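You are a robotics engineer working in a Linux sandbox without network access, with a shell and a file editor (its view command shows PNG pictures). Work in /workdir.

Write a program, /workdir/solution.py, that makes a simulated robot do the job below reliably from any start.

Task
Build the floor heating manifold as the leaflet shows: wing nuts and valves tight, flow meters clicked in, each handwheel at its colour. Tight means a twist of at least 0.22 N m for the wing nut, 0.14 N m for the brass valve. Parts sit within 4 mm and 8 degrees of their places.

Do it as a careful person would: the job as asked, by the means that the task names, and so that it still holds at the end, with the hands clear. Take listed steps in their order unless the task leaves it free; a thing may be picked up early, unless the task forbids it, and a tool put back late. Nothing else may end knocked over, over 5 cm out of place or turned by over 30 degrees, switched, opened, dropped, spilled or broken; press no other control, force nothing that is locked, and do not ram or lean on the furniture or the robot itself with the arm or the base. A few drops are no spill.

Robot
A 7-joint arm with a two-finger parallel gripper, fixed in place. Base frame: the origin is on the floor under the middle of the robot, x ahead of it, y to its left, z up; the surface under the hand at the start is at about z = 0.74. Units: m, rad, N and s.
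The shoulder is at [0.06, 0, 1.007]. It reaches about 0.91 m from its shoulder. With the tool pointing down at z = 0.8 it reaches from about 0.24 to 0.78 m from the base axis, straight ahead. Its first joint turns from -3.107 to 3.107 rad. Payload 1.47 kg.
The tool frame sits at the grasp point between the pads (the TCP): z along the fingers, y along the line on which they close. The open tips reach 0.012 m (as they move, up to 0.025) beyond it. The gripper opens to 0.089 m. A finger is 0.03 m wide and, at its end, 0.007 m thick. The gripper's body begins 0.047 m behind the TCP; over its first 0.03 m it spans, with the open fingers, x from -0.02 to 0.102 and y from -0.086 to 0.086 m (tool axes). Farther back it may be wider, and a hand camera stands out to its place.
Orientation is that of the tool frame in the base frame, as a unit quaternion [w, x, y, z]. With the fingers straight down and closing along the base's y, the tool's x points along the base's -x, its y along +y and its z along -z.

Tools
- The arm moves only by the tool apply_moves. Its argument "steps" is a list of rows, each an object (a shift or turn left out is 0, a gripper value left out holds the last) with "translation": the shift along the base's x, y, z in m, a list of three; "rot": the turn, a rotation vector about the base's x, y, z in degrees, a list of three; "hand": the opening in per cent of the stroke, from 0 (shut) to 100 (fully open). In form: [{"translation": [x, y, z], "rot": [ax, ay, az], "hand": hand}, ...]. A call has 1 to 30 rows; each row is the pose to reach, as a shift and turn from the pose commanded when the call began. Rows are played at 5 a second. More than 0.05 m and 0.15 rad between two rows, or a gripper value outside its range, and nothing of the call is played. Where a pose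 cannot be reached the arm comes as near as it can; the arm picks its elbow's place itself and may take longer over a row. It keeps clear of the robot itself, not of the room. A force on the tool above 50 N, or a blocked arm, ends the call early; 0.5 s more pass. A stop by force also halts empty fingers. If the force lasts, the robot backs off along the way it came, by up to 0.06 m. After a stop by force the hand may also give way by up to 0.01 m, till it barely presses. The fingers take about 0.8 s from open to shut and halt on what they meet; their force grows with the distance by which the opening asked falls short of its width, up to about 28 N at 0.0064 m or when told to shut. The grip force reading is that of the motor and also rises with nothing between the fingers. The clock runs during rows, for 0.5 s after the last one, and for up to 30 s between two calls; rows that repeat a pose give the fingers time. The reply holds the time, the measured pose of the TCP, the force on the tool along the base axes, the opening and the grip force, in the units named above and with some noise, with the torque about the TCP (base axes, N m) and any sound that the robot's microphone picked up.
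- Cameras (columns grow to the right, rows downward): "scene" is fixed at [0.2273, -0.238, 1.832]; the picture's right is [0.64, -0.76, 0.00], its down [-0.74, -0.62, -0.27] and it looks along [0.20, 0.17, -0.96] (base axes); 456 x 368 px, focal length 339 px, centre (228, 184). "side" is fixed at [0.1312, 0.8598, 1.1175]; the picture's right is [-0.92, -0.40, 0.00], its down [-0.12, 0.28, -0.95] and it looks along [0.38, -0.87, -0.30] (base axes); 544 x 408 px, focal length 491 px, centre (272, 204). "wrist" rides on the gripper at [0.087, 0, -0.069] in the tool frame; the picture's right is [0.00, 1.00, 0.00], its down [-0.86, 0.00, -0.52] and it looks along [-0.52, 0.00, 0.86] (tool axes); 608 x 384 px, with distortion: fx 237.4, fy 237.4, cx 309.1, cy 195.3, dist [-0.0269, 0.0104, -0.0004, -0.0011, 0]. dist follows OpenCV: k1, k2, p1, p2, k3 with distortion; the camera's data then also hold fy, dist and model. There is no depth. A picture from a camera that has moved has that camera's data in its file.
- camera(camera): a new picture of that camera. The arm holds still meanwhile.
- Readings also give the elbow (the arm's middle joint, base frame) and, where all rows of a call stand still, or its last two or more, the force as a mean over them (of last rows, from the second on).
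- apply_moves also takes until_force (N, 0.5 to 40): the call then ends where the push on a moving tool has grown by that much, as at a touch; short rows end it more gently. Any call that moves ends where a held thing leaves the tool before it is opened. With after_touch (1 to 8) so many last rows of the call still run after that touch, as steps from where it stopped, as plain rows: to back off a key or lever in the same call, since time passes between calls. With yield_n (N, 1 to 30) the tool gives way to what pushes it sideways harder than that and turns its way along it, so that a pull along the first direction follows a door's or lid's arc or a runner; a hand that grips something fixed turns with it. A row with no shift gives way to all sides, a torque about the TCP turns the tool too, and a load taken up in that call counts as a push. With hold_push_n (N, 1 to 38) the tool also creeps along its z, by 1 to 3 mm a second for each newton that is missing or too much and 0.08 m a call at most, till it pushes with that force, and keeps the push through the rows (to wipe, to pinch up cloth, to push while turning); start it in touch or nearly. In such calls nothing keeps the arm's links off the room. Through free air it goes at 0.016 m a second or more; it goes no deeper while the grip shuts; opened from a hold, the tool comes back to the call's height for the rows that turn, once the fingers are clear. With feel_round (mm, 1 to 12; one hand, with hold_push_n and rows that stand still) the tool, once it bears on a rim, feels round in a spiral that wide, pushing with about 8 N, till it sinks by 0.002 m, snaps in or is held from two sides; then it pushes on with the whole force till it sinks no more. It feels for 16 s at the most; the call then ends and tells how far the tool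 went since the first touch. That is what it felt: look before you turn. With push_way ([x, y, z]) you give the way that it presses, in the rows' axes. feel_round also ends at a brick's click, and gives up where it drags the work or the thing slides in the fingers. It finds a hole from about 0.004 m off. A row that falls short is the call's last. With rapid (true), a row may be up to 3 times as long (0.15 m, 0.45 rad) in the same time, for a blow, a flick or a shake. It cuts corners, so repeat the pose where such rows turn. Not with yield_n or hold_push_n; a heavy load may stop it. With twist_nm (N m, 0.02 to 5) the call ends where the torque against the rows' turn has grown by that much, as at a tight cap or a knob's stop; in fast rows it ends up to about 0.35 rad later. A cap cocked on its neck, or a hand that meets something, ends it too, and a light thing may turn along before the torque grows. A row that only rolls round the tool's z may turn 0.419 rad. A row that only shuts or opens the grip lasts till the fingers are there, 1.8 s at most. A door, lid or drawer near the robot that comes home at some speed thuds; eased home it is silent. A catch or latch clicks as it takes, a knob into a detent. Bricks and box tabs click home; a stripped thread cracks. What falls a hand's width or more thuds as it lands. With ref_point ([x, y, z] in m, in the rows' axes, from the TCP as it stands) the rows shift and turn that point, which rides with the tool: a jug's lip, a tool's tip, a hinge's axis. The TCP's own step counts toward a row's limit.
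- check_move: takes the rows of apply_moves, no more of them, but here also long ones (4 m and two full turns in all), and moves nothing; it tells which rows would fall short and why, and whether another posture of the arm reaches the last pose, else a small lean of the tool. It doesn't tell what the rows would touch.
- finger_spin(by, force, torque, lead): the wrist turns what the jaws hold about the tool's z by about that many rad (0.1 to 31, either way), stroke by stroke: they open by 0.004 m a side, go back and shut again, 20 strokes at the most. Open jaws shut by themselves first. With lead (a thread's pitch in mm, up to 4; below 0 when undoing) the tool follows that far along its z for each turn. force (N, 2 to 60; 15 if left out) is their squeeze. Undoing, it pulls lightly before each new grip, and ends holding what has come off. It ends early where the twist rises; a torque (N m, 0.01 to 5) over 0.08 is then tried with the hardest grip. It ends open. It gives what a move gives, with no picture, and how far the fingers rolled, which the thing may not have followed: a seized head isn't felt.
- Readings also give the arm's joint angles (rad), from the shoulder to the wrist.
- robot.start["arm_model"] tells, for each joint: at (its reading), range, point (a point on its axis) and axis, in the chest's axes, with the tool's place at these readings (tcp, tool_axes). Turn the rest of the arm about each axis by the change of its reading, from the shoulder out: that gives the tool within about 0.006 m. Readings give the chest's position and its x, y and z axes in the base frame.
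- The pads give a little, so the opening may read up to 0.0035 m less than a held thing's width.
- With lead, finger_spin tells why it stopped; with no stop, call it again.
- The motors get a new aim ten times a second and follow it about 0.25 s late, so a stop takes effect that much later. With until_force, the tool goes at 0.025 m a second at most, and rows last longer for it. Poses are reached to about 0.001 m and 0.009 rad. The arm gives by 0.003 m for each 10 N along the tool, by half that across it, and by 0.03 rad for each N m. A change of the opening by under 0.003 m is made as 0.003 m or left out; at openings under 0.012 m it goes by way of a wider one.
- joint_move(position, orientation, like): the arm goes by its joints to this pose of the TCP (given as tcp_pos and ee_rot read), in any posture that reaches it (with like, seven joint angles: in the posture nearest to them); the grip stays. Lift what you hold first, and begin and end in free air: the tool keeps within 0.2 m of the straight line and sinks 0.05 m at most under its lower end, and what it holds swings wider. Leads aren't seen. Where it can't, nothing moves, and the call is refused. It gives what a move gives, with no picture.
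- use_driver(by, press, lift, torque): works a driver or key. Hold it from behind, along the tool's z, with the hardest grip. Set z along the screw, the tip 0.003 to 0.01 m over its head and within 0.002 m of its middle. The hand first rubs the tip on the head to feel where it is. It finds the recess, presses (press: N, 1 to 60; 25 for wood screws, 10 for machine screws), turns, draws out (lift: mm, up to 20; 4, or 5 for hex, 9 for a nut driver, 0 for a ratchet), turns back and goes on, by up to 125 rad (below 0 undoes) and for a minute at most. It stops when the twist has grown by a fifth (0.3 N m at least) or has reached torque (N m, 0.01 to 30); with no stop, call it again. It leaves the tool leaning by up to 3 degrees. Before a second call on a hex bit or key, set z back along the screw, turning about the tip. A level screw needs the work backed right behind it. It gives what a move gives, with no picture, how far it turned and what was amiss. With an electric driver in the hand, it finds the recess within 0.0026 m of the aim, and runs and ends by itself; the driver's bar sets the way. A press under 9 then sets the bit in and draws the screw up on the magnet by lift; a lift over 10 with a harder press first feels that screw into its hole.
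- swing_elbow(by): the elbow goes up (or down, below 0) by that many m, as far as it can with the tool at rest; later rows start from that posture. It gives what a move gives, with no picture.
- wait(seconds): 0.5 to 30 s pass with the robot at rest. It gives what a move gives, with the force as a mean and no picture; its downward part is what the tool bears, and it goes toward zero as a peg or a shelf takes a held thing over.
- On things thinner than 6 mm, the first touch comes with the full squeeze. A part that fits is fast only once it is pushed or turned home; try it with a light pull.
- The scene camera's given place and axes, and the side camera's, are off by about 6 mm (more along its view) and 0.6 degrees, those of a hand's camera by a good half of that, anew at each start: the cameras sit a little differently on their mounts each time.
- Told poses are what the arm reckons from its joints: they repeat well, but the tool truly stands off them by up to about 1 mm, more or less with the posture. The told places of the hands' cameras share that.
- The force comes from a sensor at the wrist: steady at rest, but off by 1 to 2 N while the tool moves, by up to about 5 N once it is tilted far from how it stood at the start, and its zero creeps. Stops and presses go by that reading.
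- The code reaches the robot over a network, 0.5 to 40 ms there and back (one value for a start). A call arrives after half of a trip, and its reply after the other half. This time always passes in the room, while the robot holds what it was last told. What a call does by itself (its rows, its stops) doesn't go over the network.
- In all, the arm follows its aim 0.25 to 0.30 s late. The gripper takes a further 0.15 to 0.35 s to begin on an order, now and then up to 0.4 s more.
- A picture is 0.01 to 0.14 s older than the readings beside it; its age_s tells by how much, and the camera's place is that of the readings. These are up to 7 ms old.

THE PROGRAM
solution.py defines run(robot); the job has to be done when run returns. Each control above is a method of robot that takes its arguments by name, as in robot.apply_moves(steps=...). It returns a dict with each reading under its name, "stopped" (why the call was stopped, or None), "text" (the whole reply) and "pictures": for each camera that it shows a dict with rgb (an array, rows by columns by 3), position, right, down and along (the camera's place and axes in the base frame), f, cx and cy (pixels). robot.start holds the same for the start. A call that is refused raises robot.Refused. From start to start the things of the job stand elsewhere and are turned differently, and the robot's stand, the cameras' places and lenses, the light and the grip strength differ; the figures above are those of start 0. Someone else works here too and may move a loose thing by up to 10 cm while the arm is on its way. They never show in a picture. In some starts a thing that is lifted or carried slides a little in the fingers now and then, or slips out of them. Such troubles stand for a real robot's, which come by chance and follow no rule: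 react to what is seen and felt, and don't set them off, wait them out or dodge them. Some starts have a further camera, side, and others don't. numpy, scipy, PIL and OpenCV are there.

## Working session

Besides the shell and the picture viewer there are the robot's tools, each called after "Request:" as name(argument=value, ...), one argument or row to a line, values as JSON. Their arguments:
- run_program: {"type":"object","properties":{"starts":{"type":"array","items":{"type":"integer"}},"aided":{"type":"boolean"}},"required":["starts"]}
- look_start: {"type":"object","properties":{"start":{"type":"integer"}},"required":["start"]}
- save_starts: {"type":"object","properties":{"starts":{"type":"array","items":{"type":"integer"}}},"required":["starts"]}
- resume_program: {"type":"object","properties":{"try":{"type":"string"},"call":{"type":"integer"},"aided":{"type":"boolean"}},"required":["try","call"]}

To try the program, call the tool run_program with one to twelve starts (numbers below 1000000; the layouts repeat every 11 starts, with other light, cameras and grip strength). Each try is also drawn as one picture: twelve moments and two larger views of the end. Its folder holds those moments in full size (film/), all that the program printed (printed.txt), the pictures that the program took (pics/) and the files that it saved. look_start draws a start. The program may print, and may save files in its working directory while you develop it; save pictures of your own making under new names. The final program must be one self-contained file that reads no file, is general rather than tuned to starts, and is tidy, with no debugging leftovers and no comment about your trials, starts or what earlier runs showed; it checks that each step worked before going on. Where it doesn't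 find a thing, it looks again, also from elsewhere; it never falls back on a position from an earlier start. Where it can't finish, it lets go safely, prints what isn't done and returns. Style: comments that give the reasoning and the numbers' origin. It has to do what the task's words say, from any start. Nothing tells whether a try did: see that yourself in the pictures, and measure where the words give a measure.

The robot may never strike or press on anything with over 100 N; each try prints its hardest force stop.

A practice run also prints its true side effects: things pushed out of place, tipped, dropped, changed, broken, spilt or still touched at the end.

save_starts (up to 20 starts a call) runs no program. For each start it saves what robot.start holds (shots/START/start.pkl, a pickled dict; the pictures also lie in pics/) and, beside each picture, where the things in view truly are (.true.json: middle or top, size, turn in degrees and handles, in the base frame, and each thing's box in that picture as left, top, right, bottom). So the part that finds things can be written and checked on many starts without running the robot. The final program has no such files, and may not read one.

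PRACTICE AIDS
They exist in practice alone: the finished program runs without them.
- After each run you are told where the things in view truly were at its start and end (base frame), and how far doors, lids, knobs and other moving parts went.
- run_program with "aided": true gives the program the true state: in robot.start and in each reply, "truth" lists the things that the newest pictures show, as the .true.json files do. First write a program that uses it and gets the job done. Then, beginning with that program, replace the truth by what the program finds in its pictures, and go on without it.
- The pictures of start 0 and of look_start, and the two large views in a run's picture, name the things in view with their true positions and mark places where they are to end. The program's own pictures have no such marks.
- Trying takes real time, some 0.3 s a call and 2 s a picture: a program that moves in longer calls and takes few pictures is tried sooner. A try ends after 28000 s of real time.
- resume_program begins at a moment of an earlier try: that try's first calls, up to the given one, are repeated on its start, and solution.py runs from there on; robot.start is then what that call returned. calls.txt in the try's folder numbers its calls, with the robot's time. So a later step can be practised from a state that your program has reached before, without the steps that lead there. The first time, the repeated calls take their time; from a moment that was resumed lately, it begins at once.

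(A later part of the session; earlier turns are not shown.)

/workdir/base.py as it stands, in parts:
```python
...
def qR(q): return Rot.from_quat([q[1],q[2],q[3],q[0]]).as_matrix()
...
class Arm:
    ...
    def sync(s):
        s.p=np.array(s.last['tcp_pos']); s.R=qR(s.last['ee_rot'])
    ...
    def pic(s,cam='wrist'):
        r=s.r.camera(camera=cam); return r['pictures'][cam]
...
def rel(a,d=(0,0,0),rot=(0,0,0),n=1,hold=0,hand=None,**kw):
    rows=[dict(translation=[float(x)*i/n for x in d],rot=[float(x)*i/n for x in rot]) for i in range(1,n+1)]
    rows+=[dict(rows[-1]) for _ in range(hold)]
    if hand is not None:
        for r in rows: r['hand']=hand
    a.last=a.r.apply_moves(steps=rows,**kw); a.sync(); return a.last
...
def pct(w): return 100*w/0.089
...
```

```bash
cd /workdir; cat base.py; echo ------; diff base.py solution.py | head -120
```

```text
import numpy as np, pickle
from scipy.spatial.transform import Rotation as Rot
def qR(q): return Rot.from_quat([q[1],q[2],q[3],q[0]]).as_matrix()
def Rq(R):
    q=Rot.from_matrix(R).as_quat(); return [float(q[3]),float(q[0]),float(q[1]),float(q[2])]
def rv(v): return Rot.from_rotvec(v).as_matrix()
def Rz(a): return rv([0,0,a])
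def Ry(a): return rv([0,a,0])
def Rx(a): return rv([a,0,0])
DOWN=np.diag([-1.,1,-1])
D=np.pi/180
class Arm:
    def __init__(s,robot):
        s.r=robot; s.last=robot.start
        s.p=np.array(robot.start['tcp_pos']); s.R=qR(robot.start['ee_rot']); s.n=0
    def sync(s):
        s.p=np.array(s.last['tcp_pos']); s.R=qR(s.last['ee_rot'])
    def go(s,p=None,R=None,hand=None,step=0.04,rstep=0.13,hold=0,**kw):
        p=s.p if p is None else np.array(p,float); R=s.R if R is None else R
        while True:
            d=p-s.p; w=Rot.from_matrix(R@s.R.T).as_rotvec()
            n=max(1,int(np.ceil(max(np.linalg.norm(d)/step,np.linalg.norm(w)/rstep))))
            m=min(n,30-hold)
            rows=[dict(translation=(d*i/n).tolist(),rot=(w*i/n/D).tolist()) for i in range(1,m+1)]
            if m==n: rows+=[dict(rows[-1]) for _ in range(hold)]
            if hand is not None:
                for r in rows: r['hand']=hand
            s.last=s.r.apply_moves(steps=rows,**kw)
            if s.last['stopped']:
                print('stopped',s.last['stopped']); s.sync(); return s.last
            s.p=s.p+d*m/n; s.R=rv(w*m/n)@s.R
            if m==n: return s.last
    def pic(s,cam='wrist'):
        r=s.r.camera(camera=cam); return r['pictures'][cam]
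    def lookat(s,target,R,dist):
        along=R@np.array([-0.517,0,0.856]); c=np.array(target)-along*dist
        return s.go(c-R@np.array([0.087,0,-0.069]),R)
class Kin:
    def __init__(s,start):
        m=start['arm_model']; s.at=np.array(m['at']); s.lo,s.hi=np.array(m['range']).T
        s.pt=np.array(m['point'])+np.array(start['chest position']); s.ax=np.array(m['axis']); s.ax/=np.linalg.norm(s.ax,axis=1)[:,None]
        s.tcp=np.array(m['tcp'])+np.array(start['chest position']); s.R0=np.array(m['tool_axes']).T
        s.K=np.array([np.cross(np.eye(3),a) for a in s.ax]); s.K2=s.K@s.K
    def fk(s,q):
        d=q-s.at; E=np.eye(3)+np.sin(d)[:,None,None]*s.K+(1-np.cos(d))[:,None,None]*s.K2
        R=np.eye(3); t=np.zeros(3); P=np.empty((7,3)); A=np.empty((7,3))
        for i in range(7):
            P[i]=R@s.pt[i]+t; A[i]=R@s.ax[i]; R=R@E[i]; t=P[i]-R@s.pt[i]
        return R@s.tcp+t,R@s.R0,P,A
    def ik(s,p,R,q,n=60):
        q=np.array(q,float); lo,hi=s.lo+0.05,s.hi-0.05
        for i in range(n):
            t,Rt,P,A=s.fk(q); e=np.r_[p-t,0.3*Rot.from_matrix(R@Rt.T).as_rotvec(),-0.01*q[2]]
            J=np.vstack([np.cross(A,t-P).T,0.3*A.T,[0,0,0.01,0,0,0,0]])
            dq=np.linalg.solve(J.T@J+1e-4*np.eye(7),J.T@e); dq*=min(1,0.5/np.abs(dq).max())
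            q=q+dq; q[6]=(q[6]+np.pi)%(2*np.pi)-np.pi; q=np.clip(q,lo,hi)
            if np.abs(dq).max()<1e-3: break
        return q if np.linalg.norm(e[:6])<1.5e-3 else None
    def solve(s,p,R):
        az=np.arctan2(p[1],p[0]-0.06)
        return s.ik(p,R,[az,0.2,0,1.8,0,1.4,0])
def tool(az,tilt=0):
    # camera looks toward azimuth az; tilt>0 points the fingers toward az (camera side down)
    return Rz(az)@Ry(-tilt)@DOWN
def jm(a,k,p,R):
    q=k.solve(np.array(p),R)
    if q is None: print('no ik',p); return False
    t=a.last['t']
    try: a.last=a.r.joint_move(position=list(map(float,p)),orientation=Rq(R),like=q.tolist())
    except a.r.Refused as e: print('refused',p,q.round(2),e); return False
    a.p=np.array(p,float);a.R=R
    print('jm %.1fs'%(a.last['t']-t),q.round(2),np.round(a.last['joint angles'],2),(np.array(a.last['tcp_pos'])-p).round(4),a.last['stopped'])
    return True
def campose(target,R,dist):
    return np.array(target)-R@np.array([-0.517,0,0.856])*dist-R@np.array([0.087,0,-0.069])
def st(a,tag=''):
    l=a.last; print('%-10s t%.0f'%(tag,l['t']),l['tcp_pos'],'F',l['contact_force'],'T',l['wrist_torque'],'o',l['opening'],l['grasp_force'],'|',bool(l['stopped']),'|',' / '.join(x for x in l['text'].split('\n') if not x.startswith('stopped in row') and x.split(':')[0] not in ('t','tcp_pos','ee_rot','contact_force','wrist_torque','opening','grasp_force','joint angles','elbow','chest position','chest axes',"joints allow a turn about the tool's z of")))
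def rel(a,d=(0,0,0),rot=(0,0,0),n=1,hold=0,hand=None,**kw):
    rows=[dict(translation=[float(x)*i/n for x in d],rot=[float(x)*i/n for x in rot]) for i in range(1,n+1)]
    rows+=[dict(rows[-1]) for _ in range(hold)]
    if hand is not None:
        for r in rows: r['hand']=hand
    a.last=a.r.apply_moves(steps=rows,**kw); a.sync(); return a.last
def to(a,p,R=None,hand=None,step=0.03):
    a.sync(); a.go(p,R,hand=hand,step=step,hold=1); a.sync()
    if np.linalg.norm(a.p-p)>0.0004: a.go(p,R,hold=1); a.sync()
def pct(w): return 100*w/0.089
def pick(a,k,p,R,w,up=0.93):
    p=np.array(p); a.sync(); a.go([a.p[0],a.p[1],max(up,a.p[2])],hand=pct(w)); jm(a,k,[p[0],p[1],up],R)
    to(a,p-R[:,2]*0.04,R); to(a,p,R,step=0.01); st(a,'at'); rel(a,hand=0,hold=1); st(a,'grip'); rel(a,(0,0,0.03),n=3,hold=3); st(a,'lift'); a.pic(); a.go([a.p[0],a.p[1],up])
def over(a,k,p,R,up=0.93):
    jm(a,k,[p[0],p[1],up],R); to(a,np.array(p),R); st(a,'over'); a.pic()
BC=np.array([0.4746,0.0398,0])
def bp(u,v,z): return BC+np.array([v+u*0.0012,-u+v*0.0012,z])
def dirv(a,el=0): a=np.radians(a);el=np.radians(el); return np.array([np.cos(a)*np.cos(el),np.sin(a)*np.cos(el),np.sin(el)])
def tip(w): return 0.012-0.04204+np.sqrt(0.055**2-(0.035465-(0.0889-w)/2)**2)
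def sidegrasp(C,ax,phi,e,w,width):
    n=np.array([0,0,1.])-ax*ax[2]; n/=np.linalg.norm(n); phi*=D
    z=-(ax*np.cos(phi)+n*np.sin(phi)); x=ax*np.sin(phi)-n*np.cos(phi); R=np.stack([x,np.cross(z,x),z],1)
    loc=np.array([0.015-e,0,tip(width)-w]); return C-R@loc,R,loc
def stand(a,k,xy,az,tilt,loc,h,w):
    R=tool(az*D,-tilt*D); p=np.array([xy[0],xy[1],0.74+h])-R@loc
    jm(a,k,[p[0],p[1],0.93],R); to(a,p+[0,0,0.006],R); st(a,'hover'); a.pic();a.pic('side'); print(a.last['elbow'],a.last['joint angles'])
    rel(a,(0,0,-0.012),n=12,until_force=2); st(a,'down'); print(p); rel(a,hand=pct(w),hold=1); st(a,'open'); a.pic(); rel(a,-R[:,2]*0.04+[0,0,0.01],n=2); a.pic(); a.go([a.p[0],a.p[1],0.93])
------
104a105,124
> def yaw(a): R=qR(a.last['ee_rot']); return np.degrees(np.arctan2(-R[1,0],-R[0,0]))
> def back(a,ang,w,n,shut=0):
>     rows=[dict(hand=pct(w))]+[dict(rot=[0,0,ang*i/n]) for i in range(1,n+1)]+[dict(rot=[0,0,ang],hand=shut)]
>     a.last=a.r.apply_moves(steps=rows); a.sync()
> def run(robot):
>     a=Arm(robot);k=Kin.__new__(Kin)
>     def s(tag): l=a.last; print(tag,'t%.1f'%l['t'],l['tcp_pos'],'yaw%.1f'%yaw(a),'F',l['contact_force'],'Tz',l['wrist_torque'][2],l['opening'],l['grasp_force'],bool(l['stopped']),[(t['centre'][2],t['yaw']) for t in l['truth'] if 'nut' in t['name']][-1:],[x for x in l['text'].split('\n') if 'heard' in x])
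>     for i in range(15):
>         back(a,180,0.052,8); s('grip')
>         rel(a,(0,0,-0.000625),rot=(0,0,-180),n=8,twist_nm=0.07); s('turn')
>         if a.last['stopped']: break
>     a.pic(); s('pic')
>     for i in range(8):
>         rel(a,rot=(0,0,-4),n=1,hold=2); s('tip')
>     a.pic(); s('pic')
>     rel(a,hand=pct(0.052)); rel(a,rot=(0,0,90),n=5); rel(a,hand=0); s('hub');a.pic()
>     for i in range(22):
>         rel(a,rot=(0,0,-5),n=1,hold=2); s('hub')
>     a.pic(); s('pic')
>     rel(a,hand=pct(0.052)); rel(a,(0,0,0.04),n=2)
```

```bash
cd /workdir; tail -70 runs/009_start0/calls.txt | cut -c1-150; ls runs/009_start0 runs/009_start0/pics; cat shots/0/pics/000_wrist.true.json | head -60
```

```text
129 173.6 s apply_moves
130 174.6 s apply_moves
131 176.2 s apply_moves
132 177.6 s apply_moves
133 179.0 s apply_moves
134 180.0 s apply_moves
135 181.0 s apply_moves
136 182.4 s apply_moves
137 183.8 s apply_moves
138 185.0 s apply_moves
139 187.6 s apply_moves
140 188.8 s apply_moves
141 190.0 s apply_moves
142 190.8 s apply_moves
143 192.7 s apply_moves
144 196.5 s apply_moves
145 200.3 s apply_moves
146 205.1 s apply_moves
147 208.1 s apply_moves
148 212.4 s apply_moves
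149 216.0 s apply_moves
150 220.5 s apply_moves
151 223.9 s apply_moves
152 228.7 s apply_moves
153 232.1 s apply_moves
154 236.4 s apply_moves
155 239.9 s apply_moves
156 244.7 s apply_moves
157 248.1 s apply_moves
158 253.2 s apply_moves
159 255.5 s apply_moves
160 255.6 s camera
161 256.8 s apply_moves
162 257.9 s apply_moves
163 259.1 s apply_moves
164 260.3 s apply_moves
165 261.5 s apply_moves
166 262.7 s apply_moves
167 263.9 s apply_moves
168 265.1 s apply_moves
169 265.1 s camera
170 266.4 s apply_moves
171 267.9 s apply_moves
172 269.3 s apply_moves
173 269.4 s camera
174 270.6 s apply_moves
175 271.8 s apply_moves
176 272.9 s apply_moves
177 274.1 s apply_moves
178 275.3 s apply_moves
179 276.5 s apply_moves
180 277.7 s apply_moves
181 278.9 s apply_moves
182 280.1 s apply_moves
183 281.3 s apply_moves
184 282.5 s apply_moves
185 283.7 s apply_moves
186 284.9 s apply_moves
187 286.1 s apply_moves
188 287.3 s apply_moves
189 288.5 s apply_moves
190 289.6 s apply_moves
191 290.8 s apply_moves
192 292.0 s apply_moves
193 293.2 s apply_moves
194 294.4 s apply_moves
195 295.6 s apply_moves
196 295.6 s camera
197 297.1 s apply_moves
198 298.1 s apply_moves
runs/009_start0:
calls.txt
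film
film.png
pics
printed.txt
solution.py

runs/009_start0/pics:
197_wrist.json
197_wrist.png
206_wrist.json
206_wrist.png
211_wrist.json
211_wrist.png
235_wrist.json
235_wrist.png
{"time_s": 0.0, "things": [{"name": "blue return bar", "centre": [0.506, 0.29, 0.762], "size": [0.32, 0.056, 0.045], "yaw": 3.0, "tilt": 0, "foot_top_z": [0.74, 0.785], "box": [330, 31, 371, 221]}, {"name": "red supply bar", "centre": [0.475, 0.394, 0.762], "size": [0.32, 0.056, 0.045], "yaw": -7.0, "tilt": 0, "foot_top_z": [0.74, 0.785], "box": [373, 5, 465, 209]}, {"name": "clamp strap", "centre": [0.284, 0.1, 0.747], "size": [0.022, 0.148, 0.014], "yaw": -15.0, "tilt": 0, "foot_top_z": [0.74, 0.754], "box": [250, -2, 271, 5]}, {"name": "clamp strap", "centre": [0.265, -0.299, 0.747], "size": [0.022, 0.148, 0.014], "yaw": -165.0, "tilt": 0, "foot_top_z": [0.74, 0.754]}, {"name": "yellow handwheel", "centre": [0.432, -0.374, 0.751], "size": [0.03, 0.03, 0.022], "yaw": -159.0, "tilt": 0, "foot_top_z": [0.74, 0.762]}, {"name": "green handwheel", "centre": [0.344, -0.171, 0.751], "size": [0.03, 0.03, 0.022], "yaw": -70.0, "tilt": 0, "foot_top_z": [0.74, 0.762], "box": [14, 14, 54, 43]}, {"name": "orange handwheel", "centre": [0.364, -0.453, 0.751], "size": [0.03, 0.03, 0.022], "yaw": -133.0, "tilt": 0, "foot_top_z": [0.74, 0.762]}, {"name": "purple handwheel", "centre": [0.418, -0.239, 0.751], "size": [0.03, 0.03, 0.022], "yaw": 17.0, "tilt": 0, "foot_top_z": [0.74, 0.762], "box": [2, 74, 39, 97]}, {"name": "wing nut", "centre": [0.331, -0.078, 0.748], "size": [0.042, 0.016, 0.021], "yaw": -165.0, "tilt": 90, "foot_top_z": [0.74, 0.756], "box": [85, -1, 114, 36]}, {"name": "wing nut", "centre": [0.347, -0.299, 0.748], "size": [0.042, 0.016, 0.021], "yaw": -7.0, "tilt": 90, "foot_top_z": [0.74,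 0.756]}, {"name": "brass valve", "centre": [0.462, -0.194, 0.751], "size": [0.027, 0.023, 0.038], "yaw": 147.0, "tilt": 90, "foot_top_z": [0.74, 0.763], "box": [47, 103, 78, 122]}, {"name": "flow meter", "centre": [0.641, -0.147, 0.752], "size": [0.025, 0.025, 0.057], "yaw": -41.0, "tilt": 99, "foot_top_z": [0.735, 0.769], "box": [124, 193, 141, 213]}, {"name": "brass valve", "centre": [0.5, -0.257, 0.768], "size": [0.027, 0.023, 0.038], "yaw": -90.0, "tilt": 0, "foot_top_z": [0.749, 0.787], "box": [17, 131, 45, 147]}, {"name": "flow meter", "centre": [0.56, -0.257, 0.777], "size": [0.025, 0.025, 0.057], "yaw": -90.0, "tilt": 0, "foot_top_z": [0.749, 0.806], "box": [25, 162, 63, 184]}, {"name": "brass valve", "centre": [0.5, -0.311, 0.768], "size": [0.027, 0.023, 0.038], "yaw": -90.0, "tilt": 0, "foot_top_z": [0.749, 0.787], "box": [-5, 130, 15, 146]}, {"name": "flow meter", "centre": [0.74, -0.225, 0.752], "size": [0.025, 0.025, 0.057], "yaw": -7.0, "tilt": 99, "foot_top_z": [0.735, 0.769], "box": [105, 228, 124, 248]}]}
```

```bash
cd /workdir; cp base.py solution.py; cat >> solution.py <<'E'
def yaw(a): R=qR(a.last['ee_rot']); return np.degrees(np.arctan2(-R[1,0],-R[0,0]))
def back(a,ang,w,n,shut=0):
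    rows=[dict(hand=pct(w))]+[dict(rot=[0,0,ang*i/n]) for i in range(1,n+1)]+[dict(rot=[0,0,ang],hand=shut)]
    a.last=a.r.apply_moves(steps=rows); a.sync()
def run(robot):
    a=Arm(robot)
    def s(tag): l=a.last; print(tag,'t%.1f'%l['t'],l['tcp_pos'],'yaw%.1f'%yaw(a),'F',l['contact_force'],'Tz',l['wrist_torque'][2],l['opening'],l['grasp_force'],bool(l['stopped']),[(t['centre'][2],t['yaw']) for t in l['truth'] if 'nut' in t['name']][-1:],[x for x in l['text'].split('\n') if 'heard' in x])
    hot=False
    for i in range(6):
        back(a,180,0.052,8); s('grip')
        if hot: break
        done=0
        while done<180:
            rel(a,(0,0,-0.0001),rot=(0,0,-20),n=1,hold=1); done+=20
            if abs(a.last['wrist_torque'][2])>0.06: hot=True; s('turn'); break
        s('turn')
        if hot: break
    for i in range(40):
        rel(a,rot=(0,0,-4),n=1,hold=2); s('hub')
        if 'crack' in a.last['text']: break
    a.pic(); s('pic')
    rel(a,hand=pct(0.052)); rel(a,(0,0,0.04),n=2)
E
```

```text
(no output)
```

Request:
resume_program(
  try="009_start0",
  call=196,
  aided=true,
)

```text
start 0: the program ran to its end; ended at 393 s after 75 calls; force stops 0; side effects: none; picture: runs/010_start0/film.png
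truly, at the start (base frame, m): blue return bar middle [0.506, 0.29, 0.762], turned 3.0 degrees; red supply bar middle [0.475, 0.394, 0.762], turned -7.0 degrees; clamp strap middle [0.284, 0.1, 0.747], turned -15.0 degrees; clamp strap middle [0.265, -0.299, 0.747], turned -165.0 degrees; yellow handwheel middle [0.432, -0.374, 0.751], turned -159.0 degrees; green handwheel middle [0.344, -0.171, 0.751], turned -70.0 degrees; orange handwheel middle [0.364, -0.453, 0.751], turned -133.0 degrees; purple handwheel middle [0.418, -0.239, 0.751], turned 17.0 degrees; wing nut middle [0.331, -0.078, 0.748], turned -165.0 degrees; wing nut middle [0.347, -0.299, 0.748], turned -7.0 degrees; brass valve middle [0.462, -0.194, 0.751], turned 147.0 degrees; flow meter middle [0.641, -0.147, 0.752], turned -41.0 degrees; brass valve middle [0.5, -0.257, 0.768], turned -90.0 degrees; flow meter middle [0.56, -0.257, 0.777], turned -90.0 degrees; brass valve middle [0.5, -0.311, 0.768], turned -90.0 degrees; flow meter middle [0.74, -0.225, 0.752], turned -7.0 degrees
truly, at the end (base frame, m): blue return bar middle [0.419, 0.047, 0.794], turned -90.0 degrees; red supply bar middle [0.522, 0.047, 0.794], turned -90.0 degrees; clamp strap middle [0.475, 0.165, 0.807], turned 90.0 degrees; clamp strap middle [0.476, -0.086, 0.807], turned -90.0 degrees; yellow handwheel middle [0.432, -0.374, 0.751], turned -159.0 degrees; green handwheel middle [0.344, -0.171, 0.751], turned -70.0 degrees; orange handwheel middle [0.364, -0.453, 0.751], turned -133.0 degrees; purple handwheel middle [0.418, -0.239, 0.751], turned 17.0 degrees; wing nut middle [0.331, -0.078, 0.748], turned -165.0 degrees; wing nut middle [0.475, 0.165, 0.824], turned 75.0 degrees; brass valve middle [0.462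, -0.194, 0.751], turned 147.0 degrees; flow meter middle [0.641, -0.147, 0.752], turned -41.0 degrees; brass valve middle [0.5, -0.257, 0.768], turned -90.0 degrees; flow meter middle [0.56, -0.257, 0.777], turned -90.0 degrees; brass valve middle [0.5, -0.311, 0.768], turned -90.0 degrees; flow meter middle [0.74, -0.225, 0.752], turned -7.0 degrees
] yaw-80.0 F [-3.6, 2.4, 0.1] Tz 1.0 0.0168 27.2 False [(0.824, 123.0)] []
hub t365.3 [0.474, 0.1651, 0.8437] yaw-83.8 F [-1.4, -0.4, 0.3] Tz 1.03 0.018 27.8 False [(0.824, 121.0)] []
hub t366.5 [0.474, 0.1652, 0.8436] yaw-87.9 F [-1.3, -0.1, 0.3] Tz 1.06 0.0189 28.1 False [(0.824, 118.0)] []
hub t367.7 [0.474, 0.1653, 0.8436] yaw-91.9 F [-0.3, -1.5, 0.1] Tz 1.06 0.0195 28.3 False [(0.824, 115.0)] []
hub t368.9 [0.4741, 0.1655, 0.8436] yaw-95.8 F [-1.0, -0.4, 0.3] Tz 1.15 0.0204 27.7 False [(0.824, 112.0)] []
hub t370.2 [0.4742, 0.1653, 0.8436] yaw-99.9 F [-2.5, 0.5, 0.4] Tz 1.14 0.0213 28.2 False [(0.824, 110.0)] []
hub t371.4 [0.4742, 0.1652, 0.8436] yaw-103.6 F [-0.5, -1.5, 0.0] Tz 1.16 0.0216 27.5 False [(0.824, 107.0)] []
hub t372.6 [0.4741, 0.1654, 0.8435] yaw-107.4 F [-1.2, 0.5, 0.2] Tz 1.29 0.0228 28.1 False [(0.824, 104.0)] []
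hub t373.8 [0.4741, 0.1656, 0.8435] yaw-111.3 F [-2.6, 1.5, 0.7] Tz 1.33 0.0237 28.2 False [(0.824, 102.0)] []
hub t375.0 [0.4741, 0.1654, 0.8435] yaw-115.4 F [0.4, 1.9, 0.0] Tz 1.26 0.0243 27.5 False [(0.824, 99.0)] []
hub t376.2 [0.4742, 0.1655, 0.8434] yaw-119.2 F [-0.1, -0.9, 0.1] Tz 1.29 0.0255 27.6 False [(0.824, 96.0)] []
hub t377.4 [0.4742, 0.1654, 0.8435] yaw-123.3 F [1.3, 2.4, -0.1] Tz 1.49 0.0261 28.2 False [(0.824, 93.0)] []
hub t378.6 [0.4742, 0.1657, 0.8435] yaw-127.2 F [-0.5, -0.1, 0.0] Tz 1.53 0.0267 27.7 False [(0.824, 90.0)] []
hub t379.8 [0.4742, 0.1654, 0.8435] yaw-131.0 F [0.9, 1.4, -0.1] Tz 1.42 0.0276 27.7 False [(0.824, 87.0)] []
hub t381.0 [0.4742, 0.1654, 0.8435] yaw-135.0 F [-0.5, -1.6, 0.5] Tz 1.42 0.0285 27.9 False [(0.824, 84.0)] []
hub t382.4 [0.4742, 0.1653, 0.8435] yaw-139.1 F [-1.3, -3.6, 0.4] Tz 1.48 0.0288 27.9 False [(0.824, 80.0)] []
hub t383.5 [0.4754, 0.1667, 0.8435] yaw-144.0 F [3.2, 1.3, 0.1] Tz 1.08 0.0303 28.1 False [(0.824, 79.0)] []
hub t384.7 [0.4765, 0.1674, 0.8438] yaw-148.0 F [4.6, 2.3, 0.1] Tz 1.04 0.0312 27.7 False [(0.824, 78.0)] []
hub t385.9 [0.477, 0.1679, 0.8438] yaw-152.1 F [8.4, 3.9, 0.0] Tz 1.01 0.0321 27.3 False [(0.824, 78.0)] []
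hub t387.1 [0.4784, 0.1681, 0.844] yaw-156.1 F [8.3, 4.7, -0.2] Tz 0.96 0.0327 28.1 False [(0.824, 77.0)] []
hub t388.3 [0.4793, 0.1684, 0.8439] yaw-160.3 F [12.1, 6.5, -1.0] Tz 0.87 0.0339 27.5 False [(0.824, 76.0)] []
hub t389.5 [0.4806, 0.1681, 0.8443] yaw-163.9 F [14.7, 6.3, -2.5] Tz 0.83 0.0345 28.5 False [(0.824, 75.0)] []
pic t389.5 [0.4806, 0.1681, 0.8443] yaw-163.9 F [14.7, 6.3, -2.5] Tz 0.83 0.0345 28.5 False [(0.824, 75.0)] []
```

```bash
cd /workdir; head -36 runs/010_start0/printed.txt | cut -c1-160
```

```text
grip t300.1 [0.4739, 0.1654, 0.8473] yaw14.5 F [-0.7, 0.3, 0.1] Tz 0.03 0.0147 28.7 False [(0.827, 33.0)] []
turn t309.0 [0.474, 0.1655, 0.8467] yaw-165.7 F [-1.1, -0.2, 2.7] Tz 0.04 0.0147 28.0 False [(0.826, -147.0)] []
grip t313.6 [0.4733, 0.1651, 0.8465] yaw14.6 F [-0.6, 0.2, 0.0] Tz 0.02 0.0147 27.9 False [(0.826, -147.0)] []
turn t322.5 [0.4745, 0.1654, 0.8455] yaw-165.4 F [1.1, 2.5, 1.7] Tz 0.05 0.0147 27.9 False [(0.825, 33.0)] []
grip t326.9 [0.4742, 0.1653, 0.8453] yaw14.4 F [-0.8, 1.8, -0.2] Tz 0.02 0.0147 27.8 False [(0.825, 33.0)] []
turn t335.8 [0.4739, 0.1653, 0.8447] yaw-165.6 F [-1.6, 0.1, 3.0] Tz 0.02 0.0147 27.5 False [(0.825, -147.0)] []
grip t340.4 [0.4736, 0.165, 0.8441] yaw14.3 F [-2.1, 0.4, 0.9] Tz 0.04 0.0147 27.8 False [(0.825, -147.0)] []
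turn t341.4 [0.4737, 0.1651, 0.844] yaw-5.5 F [-3.0, 0.9, 1.6] Tz 0.17 0.0147 27.9 False [(0.825, -167.0)] []
turn t341.4 [0.4737, 0.1651, 0.844] yaw-5.5 F [-3.0, 0.9, 1.6] Tz 0.17 0.0147 27.9 False [(0.825, -167.0)] []
hub t342.6 [0.4737, 0.1651, 0.844] yaw-9.5 F [-1.9, -0.1, 0.7] Tz 0.14 0.0147 28.1 False [(0.825, -171.0)] []
hub t343.8 [0.4737, 0.1651, 0.844] yaw-13.2 F [-3.4, 1.5, 0.5] Tz 0.2 0.0147 27.7 False [(0.825, -174.0)] []
hub t345.0 [0.4737, 0.1651, 0.844] yaw-17.0 F [-3.1, 1.4, 0.7] Tz 0.15 0.0147 27.6 False [(0.825, -178.0)] []
hub t346.2 [0.4738, 0.1651, 0.844] yaw-21.3 F [-1.2, 2.2, 0.1] Tz 0.25 0.0147 28.3 False [(0.825, 178.0)] []
hub t347.4 [0.4738, 0.1651, 0.844] yaw-25.1 F [-2.0, -0.8, 1.6] Tz 0.23 0.0147 28.2 False [(0.825, 174.0)] []
hub t348.6 [0.4738, 0.1652, 0.844] yaw-29.3 F [-1.9, -1.0, 1.1] Tz 0.29 0.0147 28.2 False [(0.825, 170.0)] []
hub t349.8 [0.4738, 0.1651, 0.844] yaw-32.9 F [-3.3, 0.9, 1.1] Tz 0.29 0.0147 27.7 False [(0.825, 167.0)] []
hub t351.0 [0.4738, 0.1651, 0.844] yaw-37.0 F [-3.5, 2.0, 0.7] Tz 0.52 0.0153 28.3 False [(0.825, 163.0)] []
hub t352.2 [0.4738, 0.1652, 0.844] yaw-41.0 F [-2.3, 1.4, 0.1] Tz 0.34 0.0153 27.6 False [(0.825, 159.0)] []
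hub t353.4 [0.4738, 0.1652, 0.844] yaw-45.0 F [-0.9, 0.5, 0.3] Tz 0.41 0.0153 27.4 False [(0.825, 155.0)] []
hub t354.6 [0.4738, 0.1652, 0.8439] yaw-48.7 F [-2.9, 0.9, 0.9] Tz 0.57 0.0153 27.8 False [(0.825, 152.0)] []
hub t355.8 [0.4738, 0.1652, 0.8439] yaw-52.6 F [-1.3, -0.3, 0.7] Tz 0.66 0.0153 27.8 False [(0.825, 148.0)] []
hub t357.0 [0.4738, 0.1652, 0.8439] yaw-56.5 F [-2.1, 0.8, 0.5] Tz 0.6 0.0156 27.9 False [(0.825, 144.0)] []
hub t358.1 [0.4738, 0.1652, 0.8439] yaw-60.7 F [-0.8, -0.7, 0.0] Tz 0.67 0.0156 28.2 False [(0.825, 140.0)] []
hub t359.3 [0.4739, 0.1653, 0.8439] yaw-64.2 F [-2.2, 1.2, 0.2] Tz 0.62 0.0156 28.1 False [(0.825, 137.0)] []
hub t360.5 [0.4739, 0.1653, 0.8438] yaw-68.5 F [-2.3, 1.0, 0.0] Tz 0.89 0.0156 28.1 False [(0.825, 133.0)] []
hub t361.7 [0.4739, 0.1653, 0.8438] yaw-72.0 F [-2.4, 1.3, 0.0] Tz 0.87 0.0159 28.0 False [(0.825, 129.0)] []
hub t362.9 [0.4739, 0.1653, 0.8438] yaw-76.2 F [-2.7, 1.7, 0.2] Tz 0.89 0.0159 27.8 False [(0.825, 125.0)] []
hub t364.1 [0.474, 0.1653, 0.8437] yaw-80.0 F [-3.6, 2.4, 0.1] Tz 1.0 0.0168 27.2 False [(0.824, 123.0)] []
hub t365.3 [0.474, 0.1651, 0.8437] yaw-83.8 F [-1.4, -0.4, 0.3] Tz 1.03 0.018 27.8 False [(0.824, 121.0)] []
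hub t366.5 [0.474, 0.1652, 0.8436] yaw-87.9 F [-1.3, -0.1, 0.3] Tz 1.06 0.0189 28.1 False [(0.824, 118.0)] []
hub t367.7 [0.474, 0.1653, 0.8436] yaw-91.9 F [-0.3, -1.5, 0.1] Tz 1.06 0.0195 28.3 False [(0.824, 115.0)] []
hub t368.9 [0.4741, 0.1655, 0.8436] yaw-95.8 F [-1.0, -0.4, 0.3] Tz 1.15 0.0204 27.7 False [(0.824, 112.0)] []
hub t370.2 [0.4742, 0.1653, 0.8436] yaw-99.9 F [-2.5, 0.5, 0.4] Tz 1.14 0.0213 28.2 False [(0.824, 110.0)] []
hub t371.4 [0.4742, 0.1652, 0.8436] yaw-103.6 F [-0.5, -1.5, 0.0] Tz 1.16 0.0216 27.5 False [(0.824, 107.0)] []
hub t372.6 [0.4741, 0.1654, 0.8435] yaw-107.4 F [-1.2, 0.5, 0.2] Tz 1.29 0.0228 28.1 False [(0.824, 104.0)] []
hub t373.8 [0.4741, 0.1656, 0.8435] yaw-111.3 F [-2.6, 1.5, 0.7] Tz 1.33 0.0237 28.2 False [(0.824, 102.0)] []
```

```bash
cd /workdir; ls runs/003_start0/pics runs/004_start0/pics runs/005_start0/pics | grep png | tr '\n' ' '; cat mont.py; cat geo.py; cat cal1.py; python3 mont.py v/a.png 3 1 0 $(ls runs/004_start0/pics/*wrist.png | head -9)
```

```text
000_scene.png 000_side.png 000_wrist.png 003_wrist.png 005_wrist.png 008_wrist.png 010_wrist.png 012_wrist.png 014_wrist.png 017_wrist.png 019_wrist.png 021_wrist.png 024_wrist.png 028_wrist.png 030_wrist.png 032_wrist.png 035_wrist.png 037_wrist.png 040_wrist.png 043_wrist.png 046_wrist.png 048_wrist.png 050_wrist.png 053_wrist.png 055_wrist.png 057_wrist.png 000_scene.png 000_side.png 000_wrist.png 005_wrist.png 009_wrist.png 014_wrist.png 019_wrist.png 023_wrist.png 028_wrist.png 034_wrist.png 038_wrist.png 044_wrist.png 049_wrist.png 054_wrist.png 059_wrist.png 064_wrist.png 068_wrist.png 073_wrist.png 078_wrist.png 083_wrist.png 088_wrist.png 093_wrist.png 098_wrist.png 103_wrist.png 109_wrist.png 111_wrist.png 113_wrist.png 115_wrist.png 118_wrist.png 119_scene.png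 120_side.png 000_scene.png 000_side.png 000_wrist.png 011_wrist.png 017_wrist.png 022_wrist.png 032_wrist.png 038_wrist.png 043_wrist.png 054_wrist.png 060_wrist.png 065_wrist.png 076_wrist.png 082_wrist.png 087_wrist.png 098_wrist.png 102_wrist.png 110_wrist.png 120_wrist.png 126_wrist.png 135_wrist.png 145_wrist.png 150_wrist.png 157_wrist.png import sys,cv2,numpy as np
# usage: mont.py out cols scale rot files...
out,cols,sc,rot=sys.argv[1],int(sys.argv[2]),float(sys.argv[3]),int(sys.argv[4])
ims=[]
for f in sys.argv[5:]:
    i=cv2.imread(f)
    if rot: i=i[::-1,::-1]
    i=cv2.resize(i,None,fx=sc,fy=sc,interpolation=cv2.INTER_CUBIC if sc>=1 else cv2.INTER_AREA)
    cv2.putText(i,f.split('/')[-1][:-4],(4,16),0,0.5,(0,255,255),1); ims.append(i)
h=max(i.shape[0] for i in ims);w=max(i.shape[1] for i in ims)
ims=[np.pad(i,((0,h-i.shape[0]),(0,w-i.shape[1]),(0,0))) for i in ims]
while len(ims)%cols: ims.append(ims[0]*0)
cv2.imwrite(out,np.vstack([np.hstack(ims[i:i+cols]) for i in range(0,len(ims),cols)]))
import numpy as np, json, cv2
def load(p):
    c=json.load(open(p+'.json')); c={k:(np.array(v,float) if isinstance(v,list) else v) for k,v in c.items()}
    c['rgb']=cv2.imread(p+'.png')[:,:,::-1].copy(); return c
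def K(c): return np.array([[c['f'],0,c['cx']],[0,c.get('fy',c['f']),c['cy']],[0,0,1.]])
def ray(c,uv):
    uv=np.array(uv,float).reshape(-1,1,2)
    n=cv2.undistortPoints(uv,K(c),c.get('dist',np.zeros(5))).reshape(-1,2)
    d=n[:,:1]*c['right']+n[:,1:]*c['down']+c['along']
    return d/np.linalg.norm(d,axis=1)[:,None]
def onz(c,uv,z):
    d=ray(c,uv); return c['position']+d*((z-c['position'][2])/d[:,2])[:,None]
def tri(obs):
    A=np.zeros((3,3));b=np.zeros(3)
    for c,uv in obs:
        d=ray(c,uv)[0];P=np.eye(3)-np.outer(d,d);A+=P;b+=P@c['position']
    return np.linalg.solve(A,b)
def proj(c,P):
    P=np.array(P,float).reshape(-1,3)-c['position']
    Q=np.stack([P@c['right'],P@c['down'],P@c['along']],1)
    return cv2.projectPoints(Q,np.zeros(3),np.zeros(3),K(c),c.get('dist',np.zeros(5)))[0].reshape(-1,2)
from geo import *
from scipy.optimize import least_squares
from scipy.ndimage import map_coordinates
from scipy.spatial.transform import Rotation as Rot
import pickle
P='runs/003_start0/pics/'
def L(n): return load(P+'%03d_wrist'%n)
def corr(c,e):
    c=dict(c); R=np.stack([c['right'],c['down'],c['along']],1)
    c['position']=c['position']+R@e[:3]; R=R@Rot.from_rotvec(e[3:6]).as_matrix()
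    c['right'],c['down'],c['along']=R.T
    if len(e)>6: c['f']=c['fy']=c['f']*(1+e[6])
    return c
# board frame: u to the right (-y), v to the back (+x)
names='x y z yaw vr vb hw hh vl pl lw lh'.split()
g0=np.array([0.474,0.040,0.749,0, 0.051,-0.051,0.049,0.0125,-0.094,0.05,0.02,0.004])
def pts(g):
    x,y,z,yaw,vr,vb,hw,hh,vl,pl,lw,lh=g
    rects=[(0,vr,hw,hh),(0,vb,hw,hh)]+[((i-1.5)*pl,vl,lw,lh) for i in range(4)]
    A=[];N=[]
    for (u,v,w,h) in rects:
        for t in np.linspace(-.85,.85,12):
            for s in (-1,1): A.append((u+t*w,v+s*h));N.append((1,0))
        for t in np.linspace(-.6,.6,6 if h>.01 else 3):
            for s in (-1,1): A.append((u+s*w,v+t*h));N.append((0,1))
    A=np.array(A);N=np.array(N,float)
    eu=np.array([np.sin(yaw),-np.cos(yaw),0]);ev=np.array([np.cos(yaw),np.sin(yaw),0])
    return np.array([x,y,z])+A[:,:1]*eu+A[:,1:]*ev, N[:,:1]*eu+N[:,1:]*ev
if __name__=='__main__':
  cams=[L(n) for n in (28,30,32,35,37,40,43,46,55)]+[load('shots/0/pics/000_wrist')]+[load('runs/004_start0/pics/%03d_wrist'%n) for n in (5,9,14,19,23,28,34,38,109)]
  p=np.r_[g0,np.zeros(7)]
  for it,rng in enumerate((10,8,6,4,3,2,2)):
    obs=[]
    X,T=pts(p[:12])
    for c in cams:
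        cc=corr(c,p[12:]); uv=proj(cc,X); t=proj(cc,X+T*1e-3)-uv; t/=np.linalg.norm(t,axis=1)[:,None]; n=t[:,::-1]*[1,-1]
        im=cv2.GaussianBlur(c['rgb'].astype(np.float32),(0,0),0.6)
        s=np.arange(-rng-1,rng+1.01,0.25); q=uv[:,None]+s[None,:,None]*n[:,None]
        pr=np.stack([map_coordinates(im[...,k],[q[...,1],q[...,0]],order=3,mode='nearest') for k in range(3)],-1)
        gr=np.linalg.norm(pr[:,8:]-pr[:,:-8],axis=2); ss=s[4:-4]; k=gr.argmax(1); ok=(k>0)&(k<len(ss)-1)&(gr.max(1)>25)&(pr.max(2).min(1)>90)
        ok&=(uv[:,0]>8)&(uv[:,0]<600)&(uv[:,1]>8)&(uv[:,1]<345)&(((X-cc['position'])@cc['along'])>0.03)
        k=np.clip(k,1,len(ss)-2); i=np.arange(len(k)); a,b,d=gr[i,k-1],gr[i,k],gr[i,k+1]
        off=ss[k]+0.25*0.5*(a-d)/(a-2*b+d-1e-9)
        obs.append((ok,uv+off[:,None]*n,n))
    def res(p,split=False):
        X,_=pts(p[:12]); r=[((proj(corr(c,p[12:]),X)-o[1])*o[2]).sum(1)[o[0]] for c,o in zip(cams,obs)]
        if split: return r
        return np.concatenate(r+[p[12:15]/0.003*0.3,p[15:18]/0.006*.3,p[18:]*1e4])
    p=least_squares(res,p,loss='cauchy',f_scale=0.5,x_scale=0.001).x
    print(it,[(len(r),round(float(np.median(abs(r))),2)) for r in res(p,True)])
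  print(dict(zip(names,p[:12].round(5)))); print(p[12:].round(5))
```

View /workdir/v/a.png

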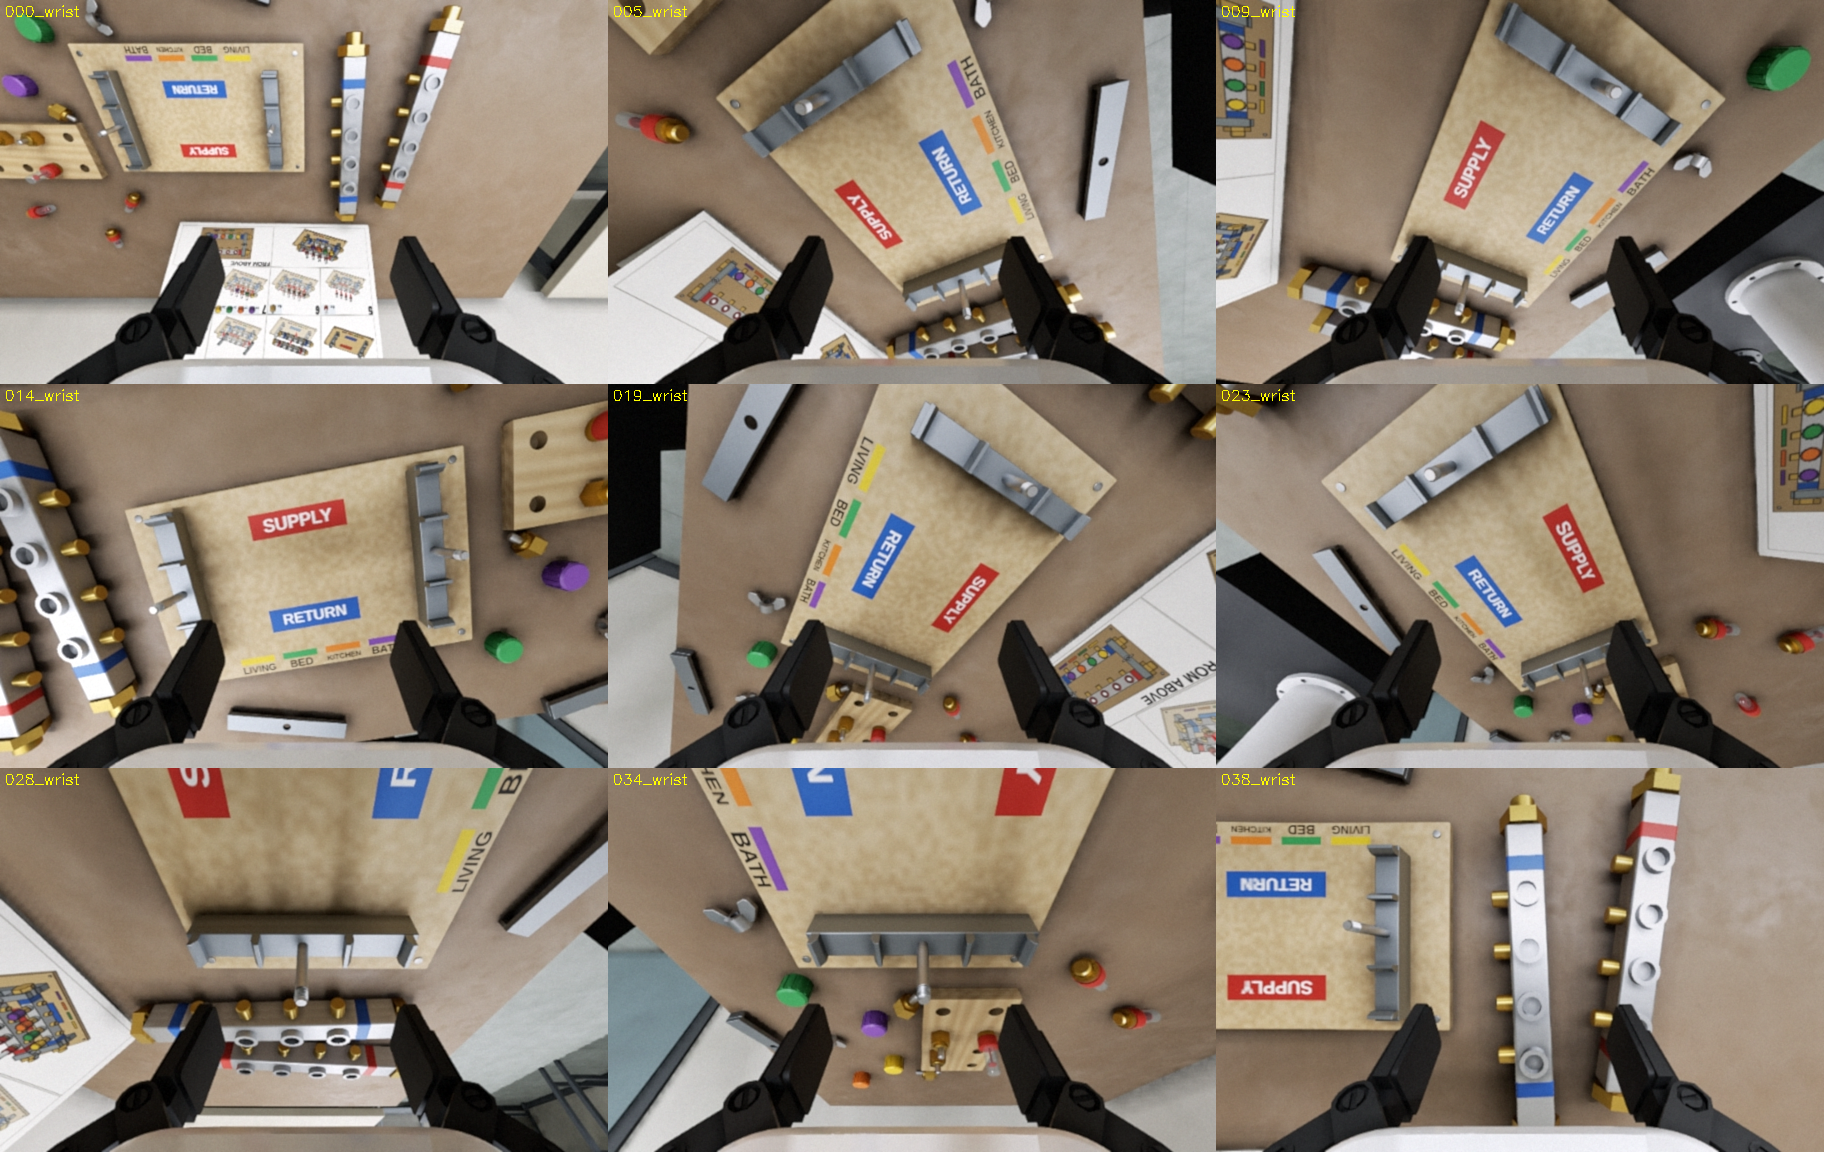

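```bash
cd /workdir; python3 mont.py v/a.png 4 1 0 shots/{0,1,2,3,4,5,6,7,8,9,10}/pics/000_scene.png; python3 mont.py v/b.png 3 1 0 shots/{0,1,2,3,4,5,6,7,8,9,10}/pics/000_wrist.png
```

```text
(no output)
```

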